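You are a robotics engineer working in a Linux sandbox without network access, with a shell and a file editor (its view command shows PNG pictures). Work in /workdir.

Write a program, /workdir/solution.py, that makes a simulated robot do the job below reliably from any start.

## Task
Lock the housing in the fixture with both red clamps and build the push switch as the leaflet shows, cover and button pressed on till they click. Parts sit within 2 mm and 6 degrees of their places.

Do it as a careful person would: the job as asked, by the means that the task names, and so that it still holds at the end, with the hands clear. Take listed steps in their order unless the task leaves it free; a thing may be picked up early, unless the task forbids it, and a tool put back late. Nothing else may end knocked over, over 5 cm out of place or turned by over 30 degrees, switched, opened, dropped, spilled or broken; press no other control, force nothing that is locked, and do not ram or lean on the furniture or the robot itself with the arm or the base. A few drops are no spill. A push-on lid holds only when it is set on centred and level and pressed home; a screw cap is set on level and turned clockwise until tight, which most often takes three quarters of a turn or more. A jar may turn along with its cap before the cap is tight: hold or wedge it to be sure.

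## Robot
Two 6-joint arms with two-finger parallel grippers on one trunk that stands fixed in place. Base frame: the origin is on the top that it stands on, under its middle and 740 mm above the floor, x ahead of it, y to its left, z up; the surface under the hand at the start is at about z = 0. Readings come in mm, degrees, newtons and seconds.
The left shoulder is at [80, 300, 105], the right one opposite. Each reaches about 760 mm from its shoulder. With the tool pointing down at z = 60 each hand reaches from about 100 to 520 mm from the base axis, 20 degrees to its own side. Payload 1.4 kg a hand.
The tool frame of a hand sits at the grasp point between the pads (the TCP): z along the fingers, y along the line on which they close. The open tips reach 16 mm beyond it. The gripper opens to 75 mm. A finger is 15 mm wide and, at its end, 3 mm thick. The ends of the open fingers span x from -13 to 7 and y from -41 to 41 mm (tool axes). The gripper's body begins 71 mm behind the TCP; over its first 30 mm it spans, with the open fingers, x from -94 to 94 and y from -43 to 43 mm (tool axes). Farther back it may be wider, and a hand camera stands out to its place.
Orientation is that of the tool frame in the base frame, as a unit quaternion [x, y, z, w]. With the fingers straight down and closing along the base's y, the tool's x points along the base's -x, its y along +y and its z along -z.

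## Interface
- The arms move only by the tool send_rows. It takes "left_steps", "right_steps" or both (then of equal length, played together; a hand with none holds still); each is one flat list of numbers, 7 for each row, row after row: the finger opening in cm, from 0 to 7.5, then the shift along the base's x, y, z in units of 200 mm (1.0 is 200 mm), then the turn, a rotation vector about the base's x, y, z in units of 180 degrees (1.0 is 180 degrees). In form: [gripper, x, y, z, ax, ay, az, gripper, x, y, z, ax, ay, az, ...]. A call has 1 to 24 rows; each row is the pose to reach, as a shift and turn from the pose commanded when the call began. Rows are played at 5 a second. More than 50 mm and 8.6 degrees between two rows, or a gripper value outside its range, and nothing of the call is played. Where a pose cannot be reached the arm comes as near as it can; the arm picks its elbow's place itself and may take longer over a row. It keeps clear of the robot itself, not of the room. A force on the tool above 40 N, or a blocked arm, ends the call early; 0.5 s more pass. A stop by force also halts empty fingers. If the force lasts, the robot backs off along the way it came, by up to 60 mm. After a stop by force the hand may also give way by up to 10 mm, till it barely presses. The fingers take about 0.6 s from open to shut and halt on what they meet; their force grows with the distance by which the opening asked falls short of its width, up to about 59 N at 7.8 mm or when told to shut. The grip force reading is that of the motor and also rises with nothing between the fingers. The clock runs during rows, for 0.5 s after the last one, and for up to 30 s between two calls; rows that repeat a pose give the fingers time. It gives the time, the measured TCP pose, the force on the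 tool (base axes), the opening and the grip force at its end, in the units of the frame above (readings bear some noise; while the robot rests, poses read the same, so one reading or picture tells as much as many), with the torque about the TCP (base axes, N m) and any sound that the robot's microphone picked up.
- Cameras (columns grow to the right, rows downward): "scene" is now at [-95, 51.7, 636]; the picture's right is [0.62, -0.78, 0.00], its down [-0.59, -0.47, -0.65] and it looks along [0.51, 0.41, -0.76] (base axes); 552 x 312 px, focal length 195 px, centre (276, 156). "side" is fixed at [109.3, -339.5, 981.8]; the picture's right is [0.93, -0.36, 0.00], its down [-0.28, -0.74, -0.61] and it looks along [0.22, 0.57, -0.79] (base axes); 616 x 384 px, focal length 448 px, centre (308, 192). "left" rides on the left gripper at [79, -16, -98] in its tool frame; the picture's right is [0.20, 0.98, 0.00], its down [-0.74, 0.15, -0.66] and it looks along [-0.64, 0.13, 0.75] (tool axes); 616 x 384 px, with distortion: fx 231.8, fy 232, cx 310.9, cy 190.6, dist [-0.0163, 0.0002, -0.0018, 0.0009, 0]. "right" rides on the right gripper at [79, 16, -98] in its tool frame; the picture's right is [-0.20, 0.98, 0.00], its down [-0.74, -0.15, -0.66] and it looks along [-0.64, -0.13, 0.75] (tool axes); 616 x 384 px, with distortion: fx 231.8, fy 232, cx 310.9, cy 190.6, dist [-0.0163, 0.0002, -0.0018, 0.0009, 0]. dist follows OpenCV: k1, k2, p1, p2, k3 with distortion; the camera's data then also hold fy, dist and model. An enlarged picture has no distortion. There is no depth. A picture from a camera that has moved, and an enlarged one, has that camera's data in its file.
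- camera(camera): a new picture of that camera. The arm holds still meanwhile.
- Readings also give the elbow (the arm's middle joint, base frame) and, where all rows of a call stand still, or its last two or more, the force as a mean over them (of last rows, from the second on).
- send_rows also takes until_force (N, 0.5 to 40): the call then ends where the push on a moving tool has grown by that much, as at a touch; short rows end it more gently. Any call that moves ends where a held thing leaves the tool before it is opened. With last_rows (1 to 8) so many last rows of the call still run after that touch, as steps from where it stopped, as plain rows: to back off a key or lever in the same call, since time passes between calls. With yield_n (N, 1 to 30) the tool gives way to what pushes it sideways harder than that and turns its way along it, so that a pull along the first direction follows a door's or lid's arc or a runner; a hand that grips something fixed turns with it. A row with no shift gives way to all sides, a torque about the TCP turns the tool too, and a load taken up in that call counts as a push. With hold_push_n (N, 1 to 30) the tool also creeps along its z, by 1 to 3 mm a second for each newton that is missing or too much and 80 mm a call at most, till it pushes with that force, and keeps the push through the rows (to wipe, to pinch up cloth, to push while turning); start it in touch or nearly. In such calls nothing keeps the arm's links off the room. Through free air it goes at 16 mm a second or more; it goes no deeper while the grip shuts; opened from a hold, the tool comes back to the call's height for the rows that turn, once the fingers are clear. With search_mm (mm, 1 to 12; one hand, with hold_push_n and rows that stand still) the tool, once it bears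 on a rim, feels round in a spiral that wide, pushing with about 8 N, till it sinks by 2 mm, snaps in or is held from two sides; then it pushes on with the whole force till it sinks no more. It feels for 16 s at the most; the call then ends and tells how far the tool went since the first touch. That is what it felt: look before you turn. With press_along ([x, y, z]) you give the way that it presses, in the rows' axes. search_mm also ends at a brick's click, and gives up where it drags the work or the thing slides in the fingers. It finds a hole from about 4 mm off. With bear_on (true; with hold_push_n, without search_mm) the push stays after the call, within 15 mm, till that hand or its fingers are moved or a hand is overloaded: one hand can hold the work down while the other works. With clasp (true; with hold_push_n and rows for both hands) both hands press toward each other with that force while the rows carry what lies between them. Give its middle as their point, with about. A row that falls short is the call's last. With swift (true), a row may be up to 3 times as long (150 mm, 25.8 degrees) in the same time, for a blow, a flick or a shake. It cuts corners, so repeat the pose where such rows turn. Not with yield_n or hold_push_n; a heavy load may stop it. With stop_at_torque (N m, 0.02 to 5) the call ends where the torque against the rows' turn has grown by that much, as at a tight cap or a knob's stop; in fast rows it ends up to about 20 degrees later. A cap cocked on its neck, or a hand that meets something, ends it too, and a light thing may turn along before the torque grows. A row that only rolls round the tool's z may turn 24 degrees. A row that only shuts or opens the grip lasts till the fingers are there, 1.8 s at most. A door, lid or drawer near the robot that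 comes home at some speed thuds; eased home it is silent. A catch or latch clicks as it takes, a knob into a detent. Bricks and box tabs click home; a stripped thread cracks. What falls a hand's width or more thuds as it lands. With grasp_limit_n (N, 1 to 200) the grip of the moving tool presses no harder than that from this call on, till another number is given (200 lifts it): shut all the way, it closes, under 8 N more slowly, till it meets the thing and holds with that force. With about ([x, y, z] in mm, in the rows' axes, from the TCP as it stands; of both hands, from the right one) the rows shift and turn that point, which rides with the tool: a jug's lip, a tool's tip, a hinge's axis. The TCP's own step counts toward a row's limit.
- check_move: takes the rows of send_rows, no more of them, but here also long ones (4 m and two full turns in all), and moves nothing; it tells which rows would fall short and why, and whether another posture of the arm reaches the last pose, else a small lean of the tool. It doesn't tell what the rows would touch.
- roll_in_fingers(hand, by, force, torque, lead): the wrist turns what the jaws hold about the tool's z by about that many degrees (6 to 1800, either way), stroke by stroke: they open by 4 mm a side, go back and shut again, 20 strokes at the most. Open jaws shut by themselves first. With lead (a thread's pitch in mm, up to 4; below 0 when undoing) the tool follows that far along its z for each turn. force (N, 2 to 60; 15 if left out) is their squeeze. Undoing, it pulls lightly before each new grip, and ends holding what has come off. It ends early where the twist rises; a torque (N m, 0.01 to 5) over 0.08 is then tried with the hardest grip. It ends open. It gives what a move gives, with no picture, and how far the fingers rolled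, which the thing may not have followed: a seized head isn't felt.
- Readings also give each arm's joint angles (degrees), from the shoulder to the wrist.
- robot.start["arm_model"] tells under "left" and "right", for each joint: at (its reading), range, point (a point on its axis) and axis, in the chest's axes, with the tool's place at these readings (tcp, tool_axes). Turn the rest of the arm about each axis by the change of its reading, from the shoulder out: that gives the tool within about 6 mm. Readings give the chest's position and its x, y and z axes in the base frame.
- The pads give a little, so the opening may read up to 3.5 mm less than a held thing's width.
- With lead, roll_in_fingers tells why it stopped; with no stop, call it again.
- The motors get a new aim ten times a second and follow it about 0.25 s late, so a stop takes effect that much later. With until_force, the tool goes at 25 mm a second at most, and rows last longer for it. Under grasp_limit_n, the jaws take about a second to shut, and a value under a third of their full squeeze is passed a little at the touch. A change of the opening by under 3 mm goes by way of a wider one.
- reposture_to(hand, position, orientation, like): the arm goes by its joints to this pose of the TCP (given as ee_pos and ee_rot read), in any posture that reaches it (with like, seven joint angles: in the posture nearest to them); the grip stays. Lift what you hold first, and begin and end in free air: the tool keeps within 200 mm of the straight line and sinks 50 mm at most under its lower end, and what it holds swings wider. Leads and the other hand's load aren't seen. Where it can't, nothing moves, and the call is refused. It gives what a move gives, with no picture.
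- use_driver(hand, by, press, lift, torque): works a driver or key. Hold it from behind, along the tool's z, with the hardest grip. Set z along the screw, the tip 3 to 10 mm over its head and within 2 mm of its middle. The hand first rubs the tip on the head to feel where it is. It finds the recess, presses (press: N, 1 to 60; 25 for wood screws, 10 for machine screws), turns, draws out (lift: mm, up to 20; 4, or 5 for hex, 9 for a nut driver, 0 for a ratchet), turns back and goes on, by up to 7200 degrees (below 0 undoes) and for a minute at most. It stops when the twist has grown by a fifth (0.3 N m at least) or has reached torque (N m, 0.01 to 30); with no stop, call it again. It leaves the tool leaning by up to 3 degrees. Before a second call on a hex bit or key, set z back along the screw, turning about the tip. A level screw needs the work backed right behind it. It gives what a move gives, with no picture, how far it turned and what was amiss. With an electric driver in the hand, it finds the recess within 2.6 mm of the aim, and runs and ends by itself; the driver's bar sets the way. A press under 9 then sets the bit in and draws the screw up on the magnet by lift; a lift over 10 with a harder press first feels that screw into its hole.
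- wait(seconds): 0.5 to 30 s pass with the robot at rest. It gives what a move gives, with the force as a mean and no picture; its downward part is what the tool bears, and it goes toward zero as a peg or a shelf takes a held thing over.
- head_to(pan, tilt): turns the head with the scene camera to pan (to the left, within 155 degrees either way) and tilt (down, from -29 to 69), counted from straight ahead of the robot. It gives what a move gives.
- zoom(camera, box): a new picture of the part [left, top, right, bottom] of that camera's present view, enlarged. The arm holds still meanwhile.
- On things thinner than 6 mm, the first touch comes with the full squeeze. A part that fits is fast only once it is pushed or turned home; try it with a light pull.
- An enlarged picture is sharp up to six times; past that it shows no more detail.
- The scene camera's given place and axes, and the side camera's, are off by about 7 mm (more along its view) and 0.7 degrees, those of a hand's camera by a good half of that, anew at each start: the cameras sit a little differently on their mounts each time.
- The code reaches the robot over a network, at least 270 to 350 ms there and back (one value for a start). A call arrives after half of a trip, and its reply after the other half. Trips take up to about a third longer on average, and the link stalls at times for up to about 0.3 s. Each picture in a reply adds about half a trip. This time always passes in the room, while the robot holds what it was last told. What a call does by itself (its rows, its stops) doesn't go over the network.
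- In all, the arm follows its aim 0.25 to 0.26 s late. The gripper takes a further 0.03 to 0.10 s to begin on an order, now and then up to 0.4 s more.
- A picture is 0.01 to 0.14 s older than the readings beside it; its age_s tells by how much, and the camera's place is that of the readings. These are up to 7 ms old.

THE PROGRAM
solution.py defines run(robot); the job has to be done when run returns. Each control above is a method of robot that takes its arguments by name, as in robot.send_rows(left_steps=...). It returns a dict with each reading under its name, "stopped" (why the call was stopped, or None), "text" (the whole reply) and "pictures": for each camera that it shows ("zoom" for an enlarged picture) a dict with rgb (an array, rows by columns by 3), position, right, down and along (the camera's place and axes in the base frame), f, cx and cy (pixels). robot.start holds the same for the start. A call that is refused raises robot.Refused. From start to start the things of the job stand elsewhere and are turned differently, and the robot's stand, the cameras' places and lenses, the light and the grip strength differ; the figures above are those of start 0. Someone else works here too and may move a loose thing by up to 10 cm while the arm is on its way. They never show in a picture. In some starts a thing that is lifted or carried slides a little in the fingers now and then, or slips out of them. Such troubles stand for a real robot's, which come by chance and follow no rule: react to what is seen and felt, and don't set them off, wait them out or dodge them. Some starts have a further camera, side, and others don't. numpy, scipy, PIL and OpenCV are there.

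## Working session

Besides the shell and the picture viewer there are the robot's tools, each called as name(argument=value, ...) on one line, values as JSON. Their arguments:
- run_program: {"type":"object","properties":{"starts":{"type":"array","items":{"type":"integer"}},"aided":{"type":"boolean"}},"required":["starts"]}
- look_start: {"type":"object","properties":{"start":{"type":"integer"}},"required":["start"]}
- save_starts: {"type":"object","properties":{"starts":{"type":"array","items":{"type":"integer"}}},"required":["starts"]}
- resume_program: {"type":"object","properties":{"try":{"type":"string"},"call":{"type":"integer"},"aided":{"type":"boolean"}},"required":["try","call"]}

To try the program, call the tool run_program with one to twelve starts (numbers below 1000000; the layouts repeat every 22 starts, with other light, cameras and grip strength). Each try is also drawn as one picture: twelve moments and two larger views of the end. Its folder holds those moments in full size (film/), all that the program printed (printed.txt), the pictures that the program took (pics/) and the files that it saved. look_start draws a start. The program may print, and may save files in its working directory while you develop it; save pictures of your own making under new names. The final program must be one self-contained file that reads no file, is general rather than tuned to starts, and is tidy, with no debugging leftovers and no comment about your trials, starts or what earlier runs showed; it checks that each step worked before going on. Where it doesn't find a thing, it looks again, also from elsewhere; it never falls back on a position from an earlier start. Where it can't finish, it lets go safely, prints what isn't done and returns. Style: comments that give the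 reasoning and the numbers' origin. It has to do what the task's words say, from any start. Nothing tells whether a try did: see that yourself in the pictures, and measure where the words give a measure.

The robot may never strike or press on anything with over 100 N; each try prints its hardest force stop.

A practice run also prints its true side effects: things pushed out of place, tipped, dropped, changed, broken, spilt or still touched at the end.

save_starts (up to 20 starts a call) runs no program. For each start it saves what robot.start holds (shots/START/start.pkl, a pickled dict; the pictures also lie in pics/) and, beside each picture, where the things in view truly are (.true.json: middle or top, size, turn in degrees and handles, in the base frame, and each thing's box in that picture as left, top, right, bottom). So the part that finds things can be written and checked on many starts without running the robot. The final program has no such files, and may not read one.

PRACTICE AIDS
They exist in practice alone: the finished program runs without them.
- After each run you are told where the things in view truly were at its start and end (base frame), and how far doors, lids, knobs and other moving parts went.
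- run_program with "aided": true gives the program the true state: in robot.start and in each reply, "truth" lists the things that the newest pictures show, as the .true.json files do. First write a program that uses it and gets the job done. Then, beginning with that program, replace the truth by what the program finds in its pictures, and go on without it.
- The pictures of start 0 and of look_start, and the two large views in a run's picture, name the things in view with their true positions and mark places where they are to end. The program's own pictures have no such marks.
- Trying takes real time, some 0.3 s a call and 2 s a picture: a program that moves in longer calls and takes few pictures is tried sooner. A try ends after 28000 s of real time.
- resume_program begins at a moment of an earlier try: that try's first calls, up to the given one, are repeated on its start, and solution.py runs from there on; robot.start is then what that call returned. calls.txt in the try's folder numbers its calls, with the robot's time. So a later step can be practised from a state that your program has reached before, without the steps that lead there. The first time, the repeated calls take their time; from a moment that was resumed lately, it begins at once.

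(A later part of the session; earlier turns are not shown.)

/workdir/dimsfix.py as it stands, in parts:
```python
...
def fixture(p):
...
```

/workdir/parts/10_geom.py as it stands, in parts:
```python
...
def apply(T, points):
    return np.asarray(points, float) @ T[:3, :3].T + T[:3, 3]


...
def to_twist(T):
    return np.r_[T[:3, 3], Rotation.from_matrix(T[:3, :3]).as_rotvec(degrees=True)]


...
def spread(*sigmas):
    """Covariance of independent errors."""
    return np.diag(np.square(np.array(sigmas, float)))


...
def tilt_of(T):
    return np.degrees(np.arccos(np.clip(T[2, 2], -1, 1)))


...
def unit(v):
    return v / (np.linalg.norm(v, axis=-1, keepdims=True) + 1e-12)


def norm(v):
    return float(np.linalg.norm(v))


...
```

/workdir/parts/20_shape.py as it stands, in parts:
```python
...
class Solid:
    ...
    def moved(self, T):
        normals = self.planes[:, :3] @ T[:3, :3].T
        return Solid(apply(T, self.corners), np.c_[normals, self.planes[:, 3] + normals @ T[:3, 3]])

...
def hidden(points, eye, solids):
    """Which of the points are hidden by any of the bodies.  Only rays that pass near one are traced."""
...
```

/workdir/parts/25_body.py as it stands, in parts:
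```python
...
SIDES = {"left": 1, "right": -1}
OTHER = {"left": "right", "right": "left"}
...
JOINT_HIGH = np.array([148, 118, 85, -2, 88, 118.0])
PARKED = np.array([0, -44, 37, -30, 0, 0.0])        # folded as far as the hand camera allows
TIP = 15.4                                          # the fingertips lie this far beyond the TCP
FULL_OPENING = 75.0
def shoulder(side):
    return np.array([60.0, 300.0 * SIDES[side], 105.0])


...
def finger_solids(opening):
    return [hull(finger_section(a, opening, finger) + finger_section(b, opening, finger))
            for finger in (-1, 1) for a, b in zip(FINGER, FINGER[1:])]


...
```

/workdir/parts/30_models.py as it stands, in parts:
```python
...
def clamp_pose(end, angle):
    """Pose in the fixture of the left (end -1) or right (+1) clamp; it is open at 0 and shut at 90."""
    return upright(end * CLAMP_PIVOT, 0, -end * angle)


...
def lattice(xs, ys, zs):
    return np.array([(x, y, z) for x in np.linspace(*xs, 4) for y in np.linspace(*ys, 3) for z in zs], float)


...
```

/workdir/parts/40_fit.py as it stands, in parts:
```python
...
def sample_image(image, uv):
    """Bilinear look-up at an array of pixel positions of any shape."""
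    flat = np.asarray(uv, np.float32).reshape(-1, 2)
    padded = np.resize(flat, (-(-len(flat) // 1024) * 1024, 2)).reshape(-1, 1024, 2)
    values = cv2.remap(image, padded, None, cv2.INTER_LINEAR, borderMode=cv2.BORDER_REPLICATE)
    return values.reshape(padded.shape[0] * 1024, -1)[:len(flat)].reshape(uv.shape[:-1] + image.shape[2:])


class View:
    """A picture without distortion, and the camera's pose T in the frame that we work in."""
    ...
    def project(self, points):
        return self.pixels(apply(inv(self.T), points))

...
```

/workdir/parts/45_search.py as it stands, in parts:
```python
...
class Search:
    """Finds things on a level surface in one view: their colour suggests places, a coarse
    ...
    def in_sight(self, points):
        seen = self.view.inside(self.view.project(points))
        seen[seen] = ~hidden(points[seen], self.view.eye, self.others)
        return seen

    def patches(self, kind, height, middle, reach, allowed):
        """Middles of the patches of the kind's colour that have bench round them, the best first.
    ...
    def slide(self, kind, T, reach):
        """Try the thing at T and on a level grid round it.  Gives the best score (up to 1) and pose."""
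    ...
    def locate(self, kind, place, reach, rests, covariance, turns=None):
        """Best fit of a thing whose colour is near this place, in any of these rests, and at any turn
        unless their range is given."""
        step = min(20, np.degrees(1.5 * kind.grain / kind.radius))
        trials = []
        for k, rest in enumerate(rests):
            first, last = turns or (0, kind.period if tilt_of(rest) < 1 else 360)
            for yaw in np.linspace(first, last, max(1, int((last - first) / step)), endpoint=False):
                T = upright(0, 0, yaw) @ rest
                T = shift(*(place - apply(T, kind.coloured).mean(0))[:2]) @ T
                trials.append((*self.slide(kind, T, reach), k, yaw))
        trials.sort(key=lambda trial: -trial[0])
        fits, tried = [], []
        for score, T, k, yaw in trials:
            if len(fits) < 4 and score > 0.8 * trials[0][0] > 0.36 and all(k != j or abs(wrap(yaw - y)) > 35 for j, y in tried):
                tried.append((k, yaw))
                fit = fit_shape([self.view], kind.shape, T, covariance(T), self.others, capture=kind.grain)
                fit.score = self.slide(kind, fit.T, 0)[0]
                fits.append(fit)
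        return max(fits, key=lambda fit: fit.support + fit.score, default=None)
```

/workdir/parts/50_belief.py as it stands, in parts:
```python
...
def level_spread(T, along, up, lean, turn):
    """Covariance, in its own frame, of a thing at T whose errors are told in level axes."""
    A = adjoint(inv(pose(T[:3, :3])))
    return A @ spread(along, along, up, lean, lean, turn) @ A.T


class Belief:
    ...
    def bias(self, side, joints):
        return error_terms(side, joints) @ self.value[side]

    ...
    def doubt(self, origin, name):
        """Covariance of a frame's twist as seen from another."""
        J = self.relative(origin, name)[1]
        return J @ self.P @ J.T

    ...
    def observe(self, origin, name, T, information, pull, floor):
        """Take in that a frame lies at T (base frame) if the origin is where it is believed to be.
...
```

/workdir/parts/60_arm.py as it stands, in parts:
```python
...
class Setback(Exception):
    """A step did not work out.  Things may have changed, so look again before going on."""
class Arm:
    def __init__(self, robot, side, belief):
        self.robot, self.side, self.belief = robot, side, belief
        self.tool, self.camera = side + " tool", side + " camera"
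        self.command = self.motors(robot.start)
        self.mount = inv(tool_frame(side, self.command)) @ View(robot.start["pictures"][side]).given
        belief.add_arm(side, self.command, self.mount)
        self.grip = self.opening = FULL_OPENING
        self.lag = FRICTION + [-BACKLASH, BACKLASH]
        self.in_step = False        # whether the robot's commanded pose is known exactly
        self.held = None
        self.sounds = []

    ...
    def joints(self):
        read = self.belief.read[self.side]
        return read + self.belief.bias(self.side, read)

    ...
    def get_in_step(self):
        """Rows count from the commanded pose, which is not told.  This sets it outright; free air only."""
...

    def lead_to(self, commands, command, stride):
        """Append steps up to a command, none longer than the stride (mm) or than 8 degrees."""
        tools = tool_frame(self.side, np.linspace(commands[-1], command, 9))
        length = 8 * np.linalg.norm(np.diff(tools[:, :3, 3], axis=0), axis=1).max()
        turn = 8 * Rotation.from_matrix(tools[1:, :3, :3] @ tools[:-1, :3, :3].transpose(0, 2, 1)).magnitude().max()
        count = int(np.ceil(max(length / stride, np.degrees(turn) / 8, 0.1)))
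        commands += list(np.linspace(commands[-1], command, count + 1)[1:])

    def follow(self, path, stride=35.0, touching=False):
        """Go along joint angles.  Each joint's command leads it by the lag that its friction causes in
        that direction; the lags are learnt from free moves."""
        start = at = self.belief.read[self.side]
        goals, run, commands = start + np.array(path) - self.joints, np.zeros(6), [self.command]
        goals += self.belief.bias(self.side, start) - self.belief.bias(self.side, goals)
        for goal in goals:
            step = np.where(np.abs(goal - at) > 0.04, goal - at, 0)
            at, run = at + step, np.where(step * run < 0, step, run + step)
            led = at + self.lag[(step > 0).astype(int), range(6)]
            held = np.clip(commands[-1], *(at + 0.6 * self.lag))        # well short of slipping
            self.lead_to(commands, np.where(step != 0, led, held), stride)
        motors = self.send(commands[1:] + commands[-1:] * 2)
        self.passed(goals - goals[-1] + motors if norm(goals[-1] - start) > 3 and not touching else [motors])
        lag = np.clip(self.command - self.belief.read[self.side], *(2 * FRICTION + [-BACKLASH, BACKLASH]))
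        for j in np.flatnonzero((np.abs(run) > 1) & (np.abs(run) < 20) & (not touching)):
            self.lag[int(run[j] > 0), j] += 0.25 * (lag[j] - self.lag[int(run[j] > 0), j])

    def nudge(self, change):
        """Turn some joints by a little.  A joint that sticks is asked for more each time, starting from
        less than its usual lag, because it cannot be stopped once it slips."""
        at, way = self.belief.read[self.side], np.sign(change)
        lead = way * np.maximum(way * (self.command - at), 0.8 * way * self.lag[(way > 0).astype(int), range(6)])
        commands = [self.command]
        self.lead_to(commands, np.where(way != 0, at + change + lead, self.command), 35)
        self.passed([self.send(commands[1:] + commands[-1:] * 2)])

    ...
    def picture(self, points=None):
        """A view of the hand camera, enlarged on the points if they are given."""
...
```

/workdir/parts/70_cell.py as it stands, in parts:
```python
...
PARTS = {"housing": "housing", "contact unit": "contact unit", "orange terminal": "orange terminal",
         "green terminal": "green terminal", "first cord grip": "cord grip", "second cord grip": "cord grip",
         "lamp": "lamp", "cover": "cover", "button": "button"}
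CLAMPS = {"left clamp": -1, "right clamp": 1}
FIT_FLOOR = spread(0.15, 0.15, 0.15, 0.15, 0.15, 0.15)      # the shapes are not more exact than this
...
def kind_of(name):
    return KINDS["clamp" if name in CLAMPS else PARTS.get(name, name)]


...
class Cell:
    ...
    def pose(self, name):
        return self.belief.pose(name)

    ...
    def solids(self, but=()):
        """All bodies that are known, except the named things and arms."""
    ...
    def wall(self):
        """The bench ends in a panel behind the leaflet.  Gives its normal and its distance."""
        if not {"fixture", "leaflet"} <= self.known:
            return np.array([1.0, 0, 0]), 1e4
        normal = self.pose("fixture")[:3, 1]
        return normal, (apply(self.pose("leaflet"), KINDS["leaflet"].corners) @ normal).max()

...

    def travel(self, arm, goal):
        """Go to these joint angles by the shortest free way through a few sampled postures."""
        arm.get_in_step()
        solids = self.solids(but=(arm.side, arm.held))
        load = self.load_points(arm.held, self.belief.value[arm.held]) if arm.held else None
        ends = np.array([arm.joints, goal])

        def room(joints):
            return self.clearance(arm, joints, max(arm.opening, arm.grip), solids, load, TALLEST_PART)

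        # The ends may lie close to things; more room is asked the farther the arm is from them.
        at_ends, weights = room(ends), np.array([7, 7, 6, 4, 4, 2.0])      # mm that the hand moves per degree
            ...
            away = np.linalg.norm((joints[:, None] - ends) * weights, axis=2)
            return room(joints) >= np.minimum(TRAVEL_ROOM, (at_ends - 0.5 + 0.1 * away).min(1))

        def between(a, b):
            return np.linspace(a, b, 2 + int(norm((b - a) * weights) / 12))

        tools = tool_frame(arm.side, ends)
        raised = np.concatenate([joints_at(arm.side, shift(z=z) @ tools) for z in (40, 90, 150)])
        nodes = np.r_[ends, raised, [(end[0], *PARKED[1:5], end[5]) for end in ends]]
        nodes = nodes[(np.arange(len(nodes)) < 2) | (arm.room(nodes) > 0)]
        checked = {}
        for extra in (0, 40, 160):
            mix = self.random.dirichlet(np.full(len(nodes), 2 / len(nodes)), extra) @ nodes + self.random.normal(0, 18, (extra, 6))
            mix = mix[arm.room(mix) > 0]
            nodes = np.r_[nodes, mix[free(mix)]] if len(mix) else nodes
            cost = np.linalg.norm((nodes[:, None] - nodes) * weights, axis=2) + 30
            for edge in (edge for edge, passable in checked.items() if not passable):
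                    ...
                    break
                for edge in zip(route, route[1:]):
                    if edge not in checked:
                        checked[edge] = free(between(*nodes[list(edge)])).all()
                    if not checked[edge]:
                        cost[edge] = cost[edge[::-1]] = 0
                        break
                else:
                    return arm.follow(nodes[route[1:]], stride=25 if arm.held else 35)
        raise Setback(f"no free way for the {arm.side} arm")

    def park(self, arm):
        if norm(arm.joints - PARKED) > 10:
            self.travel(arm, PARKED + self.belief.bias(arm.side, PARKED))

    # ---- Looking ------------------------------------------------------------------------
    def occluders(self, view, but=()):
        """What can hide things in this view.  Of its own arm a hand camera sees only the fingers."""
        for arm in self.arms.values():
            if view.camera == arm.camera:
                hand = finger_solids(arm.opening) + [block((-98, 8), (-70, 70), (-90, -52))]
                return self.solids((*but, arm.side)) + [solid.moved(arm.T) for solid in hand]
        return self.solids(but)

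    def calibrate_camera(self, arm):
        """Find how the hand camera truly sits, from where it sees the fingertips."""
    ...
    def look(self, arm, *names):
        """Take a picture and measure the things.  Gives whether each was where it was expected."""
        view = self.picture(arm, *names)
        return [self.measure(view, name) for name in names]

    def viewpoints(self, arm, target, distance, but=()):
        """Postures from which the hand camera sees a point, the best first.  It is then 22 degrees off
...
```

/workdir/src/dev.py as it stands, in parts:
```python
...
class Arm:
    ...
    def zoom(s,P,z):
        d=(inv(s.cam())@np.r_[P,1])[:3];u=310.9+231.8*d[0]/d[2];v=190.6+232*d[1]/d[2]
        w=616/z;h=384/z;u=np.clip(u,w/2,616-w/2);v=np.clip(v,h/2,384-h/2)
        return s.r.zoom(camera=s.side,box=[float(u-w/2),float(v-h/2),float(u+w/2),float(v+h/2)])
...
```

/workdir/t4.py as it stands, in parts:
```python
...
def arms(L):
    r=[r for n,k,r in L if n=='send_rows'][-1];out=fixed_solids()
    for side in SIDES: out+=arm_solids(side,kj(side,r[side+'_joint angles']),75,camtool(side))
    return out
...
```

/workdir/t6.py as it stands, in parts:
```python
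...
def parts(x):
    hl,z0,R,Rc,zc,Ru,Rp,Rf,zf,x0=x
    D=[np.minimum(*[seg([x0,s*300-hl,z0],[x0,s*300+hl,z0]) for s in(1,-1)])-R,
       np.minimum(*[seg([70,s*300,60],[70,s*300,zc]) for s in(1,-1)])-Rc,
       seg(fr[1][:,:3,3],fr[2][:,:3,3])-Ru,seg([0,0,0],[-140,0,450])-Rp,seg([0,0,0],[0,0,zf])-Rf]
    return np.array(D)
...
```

```bash
cd /workdir && cp -r parts parts_bak_ctx4 && python3 - <<'EOF'
import re
p='parts/25_body.py';s=open(p).read()
s=s.replace("PARKED = np.array([0, -44, 37, -30, 0, 0.0])        # folded as far as the hand camera allows\n",
"FOLDED = np.array([0, -44, 22, -22, 0, 0.0])        # the hand is then 220 mm up, close to its shoulder\nPARKED_HEADING = 55                                 # outward, where it hides least of the bench from the head\n")
open(p,'w').write(s)
p='parts/70_cell.py';s=open(p).read()
s=s.replace("[(end[0], *PARKED[1:5], end[5]) for end in ends]","[(end[0], *FOLDED[1:5], end[5]) for end in ends]")
s=s.replace('''    def park(self, arm):
        if norm(arm.joints - PARKED) > 10:
            self.travel(arm, PARKED + self.belief.bias(arm.side, PARKED))
''','''    def park(self, arm, heading=None):
        goal = np.r_[PARKED_HEADING * SIDES[arm.side] if heading is None else heading, FOLDED[1:]]
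        if norm(arm.joints - arm.offsets - goal) > 10:
            self.travel(arm, goal + arm.offsets)
''')
open(p,'w').write(s)
EOF
cat > parts/75_finding.py <<'EOF'

# ======================================================================================
# Finding things.  The head camera gives hints; a hand camera checks each from close by, and looks
# behind whatever hides the bench from the head.
# ======================================================================================

GRID_STEP = 20
GRID = np.stack(np.broadcast_arrays(np.arange(-80, 880, GRID_STEP)[:, None], np.arange(-1100, 1100, GRID_STEP), 0.0), -1)


class Finder(Cell):
    def __init__(self, robot):
        super().__init__(robot)
        self.order = list(SIDES)        # the arm nearer to the fixture comes first
        self.calibrated = set()
        self.hints = {kind_of(name): [] for name in PARTS}
        self.rejected = {kind_of(name): [] for name in PARTS}
        self.bench = np.zeros(GRID.shape[:2], bool)     # where bare bench was seen
        self.unseen = np.ones(GRID.shape[:2])           # how likely a missing part is to lie there

    def in_range(self, points):
        """Loose things lie in front of the panel and not much beyond an arm's length."""
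        normal, distance = self.wall()
        from_shoulder = np.hypot(points[..., 0] - 60, np.abs(points[..., 1]) - 300)
        return (points[..., 0] > -80) & (from_shoulder < 820) & (points @ normal < distance)

    def freedom(self, view, name):
        """How a thing on the bench may differ from a guess T, as seen by this camera."""
        def covariance(T):
            self.belief.put(name, T, level_spread(T, 100, 0.3, 0.1 if tilt_of(T) < 1 else 1.5, 30))
            return self.belief.doubt(view.camera, name)
        return covariance

    def adopt(self, view, name, fit, floor=FIT_FLOOR):
        self.freedom(view, name)(fit.guess)
        self.belief.observe(view.camera, name, fit.T, fit.information, fit.pull, floor)
        view.T = self.pose(view.camera)
        self.known.add(name)

    # ---- From the head ------------------------------------------------------------------

    def overview(self, pan):
        """The head camera's view, put together from nine enlarged pictures.  Each has its own
        exposure, so it is matched to the plain picture."""
        self.robot.head_to(pan=pan, tilt=62)
        plain = self.robot.camera(camera="scene")["pictures"]["scene"]["rgb"]
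        height, width = np.array(plain.shape[:2]) // 3
        tiles = []
        for top, left in product(height * np.arange(3), width * np.arange(3)):
            tile = self.robot.zoom(camera="scene", box=[int(v) for v in (left, top, left + width, top + height)])["pictures"]["zoom"]
            small = cv2.resize(tile["rgb"], (width, height), interpolation=cv2.INTER_AREA)
            gain = np.median((plain[top:top + height, left:left + width] + 1.0) / (small + 1.0), (0, 1))
            tiles.append({**tile, "rgb": np.clip(tile["rgb"] * gain, 0, 255).astype(np.uint8)})
        view = View({**tiles[0], "rgb": np.vstack([np.hstack([tile["rgb"] for tile in tiles[k:k + 3]]) for k in (0, 3, 6)])})
        view.camera, self.belief.read["head"] = "scene camera", view.given
        self.belief.put(view.camera, np.eye(4), spread(6, 6, 9, 0.5, 0.5, 0.5), "head")
        return view

    def find_furniture(self, search, name):
        """The fixture is found by its teal sensor, the leaflet by its white sheet, which faces the robot."""
        kind, fits = KINDS[name], []
        for place in search.patches(kind, kind.coloured[:, 2].mean(), (350, 0), 750,
                                    lambda points: self.in_range(points) & (np.hypot(*points[:, :2].T) < 800))[:3]:
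            facing = np.degrees(np.arctan2(place[1], place[0])) - 90
            reach, turns = (130, (facing - 70, facing + 70)) if name == "leaflet" else (8, None)
            fits.append(search.locate(kind, place, reach, [np.eye(4)], self.freedom(search.view, name), turns))
        fit = max(filter(None, fits), key=lambda fit: fit.quality, default=None)
        if fit and fit.quality > 0.8:
            self.adopt(search.view, name, fit, FIT_FLOOR * (900 if name == "leaflet" else 25))
            search.others = self.occluders(search.view)

    def note_hints(self, search, middle, reach, within):
        """Note where the missing parts may lie, and what was seen of the bench within so many mm."""
        view = search.view
        for kind, name in {kind_of(name): name for name in PARTS if name not in self.known}.items():
            scored = []
            for place in search.patches(kind, kind.coloured[:, 2].mean(), middle, reach, self.in_range)[:5]:
                fit = search.locate(kind, place, 0.45 * kind.radius, [np.eye(4)], self.freedom(view, name))
                scored.append((fit.quality if fit else 0, place))
            self.hints[kind] += [place for quality, place in sorted(scored, key=lambda hint: -hint[0])][:3]
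        cells = GRID.reshape(-1, 3) + (0, 0, 8)
        seen = (search.in_sight(cells) & (np.linalg.norm(cells - view.eye, axis=1) < within)).reshape(self.unseen.shape)
        self.bench |= seen & (sample_image(search.bench, view.project(GRID)) > 0.5) & self.in_range(GRID)
        self.unseen[ndimage.binary_erosion(seen)] *= 0.15

    def survey(self):
        """Fold the arms out of the way and find the fixture, the leaflet and hints of the parts."""
        for arm in self.arms.values():
            self.park(arm, arm.joints[0])
            self.park(arm)
        for pan in (0, 35, -35, 70, -70):
            view = self.overview(pan)
            search = Search(view, self.occluders(view))
            for name in ("fixture", "leaflet"):
                if name not in self.known:
                    self.find_furniture(search, name)
            if {"fixture", "leaflet"} <= self.known:
                break
        else:
            raise Setback("the fixture or the leaflet is not to be seen")
        for name, end in CLAMPS.items():
            self.belief.put(name, clamp_pose(end, 0), spread(0.3, 0.3, 0.3, 0.1, 0.1, 3), "fixture")
            self.known.add(name)
        middle = self.pose("fixture")[:3, 3]
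        self.order.sort(key=lambda side: norm(middle - shoulder(side)))
        self.unseen *= 1 / (1 + (np.linalg.norm(GRID - middle, axis=2) / 550) ** 6)
        self.note_hints(search, (350, 0), 750, 1300)

    # ---- From a hand --------------------------------------------------------------------

    def call_on(self, arm):
        """Give an arm the floor.  The first time, it learns its errors from views of the fixture."""
        self.park(self.arms[OTHER[arm.side]])
        if arm.side in self.calibrated:
            return
        arm.get_in_step()
        self.calibrate_camera(arm)
        used = []
        for x, distance in ((0, 280), (-70, 190), (70, 190), (0, 190)):
            postures = self.viewpoints(arm, apply(self.pose("fixture"), (x, 0, NEST_TOP)), distance, self.known - {"leaflet"})[:12]
            if self.travel_to_any(arm, sorted(postures, key=lambda q: -min([norm(q - other) for other in used] + [50]))):
                used.append(arm.joints)
                self.look(arm, "fixture", *CLAMPS, *["leaflet"] * (distance > 200))
        self.calibrated.add(arm.side)

    def travel_to_any(self, arm, postures):
        for posture in postures[:3]:
            route = self.route(arm, posture)
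            if route is not None:
                arm.follow(route)
                return True
        return False

    def sees_well(self, arm, place, distance):
        camera = self.pose(arm.camera)
        ray = apply(inv(camera), place)
        sight = unit(camera[:3, 3] - place)[2]
        hand = [solid.moved(arm.T) for solid in finger_solids(arm.opening)]
        return (norm(ray) < 1.5 * distance and (np.abs(ray[:2]) < (0.9 * ray[2], 0.55 * ray[2])).all() and 0.7 < sight < 0.98
                and not hidden(place + lattice((-25, 25), (-25, 25), [30]), camera[:3, 3], self.solids([arm.side]) + hand).any())

    def go_and_see(self, place, distance, afresh=False):
        """Bring a hand camera to see a place.  Gives its arm, or None."""
        for side in self.order:
            arm = self.arms[side]
            if not afresh and side in self.calibrated and self.sees_well(arm, place, distance):
                return arm
            if len(self.viewpoints(arm, place, distance)):
                self.call_on(arm)
                postures = self.viewpoints(arm, place, distance)
                if self.travel_to_any(arm, [q for q in postures if not afresh or norm(q - arm.joints) > 25]):
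                    return arm
        return None

    def inspect(self, arm, name, place):
        """Look closely at a place.  Gives whether the part lies there, upright or else in another rest."""
        kind = kind_of(name)
        reach = 35 + kind.radius
        view = arm.picture(place + lattice((-reach, reach), (-reach, reach), (-10, 15)))
        search, fits = Search(view, self.occluders(view)), []
        upright_rest, *other_rests = kind.rests()
        for rests, handicap in (([upright_rest], 0), (other_rests, 0.08)):
            height = np.mean([apply(rest, kind.coloured)[:, 2] for rest in rests])
            for patch in search.patches(kind, height, place, reach, self.in_range)[:2]:
                fit = search.locate(kind, patch, 0.45 * kind.radius, rests, self.freedom(view, name))
                say("inspect", name, np.round(patch), len(rests), fit and (round(fit.support, 2), round(fit.score, 2), round(fit.margin, 2), fmt(fit.T)))
                if fit:
                    fits.append((fit.quality - handicap, fit))
            quality, fit = max(fits, key=lambda entry: entry[0], default=(0, None))
            if quality > 1.3:
                break
        if quality > 1.1:
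            self.adopt(view, name, fit)
        return quality > 1.1

    def explore(self):
        """Look at the stretch of bench where a missing part is likeliest to lie."""
        cells = GRID.reshape(-1, 3) + (0, 0, 1)
        covered = np.min([solid.distance(cells) for solid in self.solids(SIDES)], 0).reshape(self.unseen.shape) < 0
        near_bench = ndimage.binary_dilation(self.bench, iterations=8)
        weight = ndimage.gaussian_filter(self.unseen * (near_bench & self.in_range(GRID) & ~covered), 2.5) * ~covered
        target = GRID[np.unravel_index(weight.argmax(), weight.shape)]
        say("explore", target, weight.max())
        arm = self.go_and_see(target, 260, afresh=True)
        if arm:
            view = arm.picture()
            self.note_hints(Search(view, self.occluders(view)), target, 260, 520)
        self.unseen[np.linalg.norm(GRID - target, axis=2) < 50] *= 0.4

    def find(self, name):
        """Follow the hints of a part, and explore when there are none."""
        kind = kind_of(name)
        for _ in range(30):
            if not self.hints[kind]:
                self.explore()
                continue
            place = self.hints[kind].pop(0)
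            taken = any(solid.distance(place) < 8 for solid in self.solids(SIDES))
            if taken or sum(norm(place - other) < 25 for other in self.rejected[kind]) > 1:
                continue
            arm = self.go_and_see(place, 190, afresh=any(norm(place - other) < 25 for other in self.rejected[kind]))
            if arm and self.inspect(arm, name, place):
                return
            self.rejected[kind].append(place)
        raise Setback(f"the {name} is not to be found")

    def lose(self, name):
        """The part is not where it was believed to be; most likely it is within a hand's width or two."""
        place, kind = self.pose(name)[:3, 3] * (1, 1, 0), kind_of(name)
        self.known.discard(name)
        self.hints[kind], self.rejected[kind] = [], []
        self.unseen = 0.02 + np.exp(-0.5 * np.square(np.linalg.norm(GRID - place, axis=2) / 100))
EOF
python3 - <<'EOF'
p='/workdir/parts/45_search.py';s=open(p).read()
s=s.replace('''                fit.score = self.slide(kind, fit.T, 0)[0]
                fits.append(fit)
        return max(fits, key=lambda fit: fit.support + fit.score, default=None)''','''                fit.score = self.slide(kind, fit.T, 0)[0]
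                fit.guess, fit.quality = T, fit.support + fit.score
                fits.append(fit)
        fits.sort(key=lambda fit: -fit.quality)
        if fits:
            fits[0].margin = fits[0].quality - max([f.quality for f in fits[1:] if norm(to_twist(inv(f.T) @ fits[0].T)[3:]) > 20] + [0])
        return fits[0] if fits else None''')
open(p,'w').write(s)
p='/workdir/parts/70_cell.py';s=open(p).read()
s=s.replace('''    def travel(self, arm, goal):
        """Go to these joint angles by the shortest free way through a few sampled postures."""
        arm.get_in_step()
''','''    def route(self, arm, goal):
        """The shortest free way to these joint angles through a few sampled postures, or None."""
        arm.get_in_step()
''')
s=s.replace('''                    return arm.follow(nodes[route[1:]], stride=25 if arm.held else 35)
        raise Setback(f"no free way for the {arm.side} arm")
''','''                    return nodes[route[1:]]
        return None

    def travel(self, arm, goal):
        route = self.route(arm, goal)
        if route is None:
            raise Setback(f"no free way for the {arm.side} arm")
        arm.follow(route)
''')
open(p,'w').write(s)
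p='/workdir/parts/60_arm.py';s=open(p).read()
s=s.replace("def follow(self, path, stride=35.0, touching=False):","def follow(self, path, touching=False):")
s=s.replace("    def lead_to(self, commands, command, stride):\n        \"\"\"Append steps up to a command, none longer than the stride (mm) or than 8 degrees.\"\"\"\n","    def lead_to(self, commands, command):\n        \"\"\"Append steps up to a command, none over 8 degrees or 35 mm (25 mm with a load).\"\"\"\n        stride = 25 if self.held else 35\n")
s=s.replace("self.lead_to(commands, np.where(step != 0, led, held), stride)","self.lead_to(commands, np.where(step != 0, led, held))")
s=s.replace("self.lead_to(commands, np.where(way != 0, at + change + lead, self.command), 35)","self.lead_to(commands, np.where(way != 0, at + change + lead, self.command))")
open(p,'w').write(s)
EOF
grep -n "stride\|PARKED" parts/*.py
```

```text
parts/25_body.py:16:PARKED_HEADING = 55                                 # outward, where it hides least of the bench from the head
parts/60_arm.py:94:        stride = 25 if self.held else 35
parts/60_arm.py:98:        count = int(np.ceil(max(length / stride, np.degrees(turn) / 8, 0.1)))
parts/70_cell.py:129:        goal = np.r_[PARKED_HEADING * SIDES[arm.side] if heading is None else heading, FOLDED[1:]]
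```

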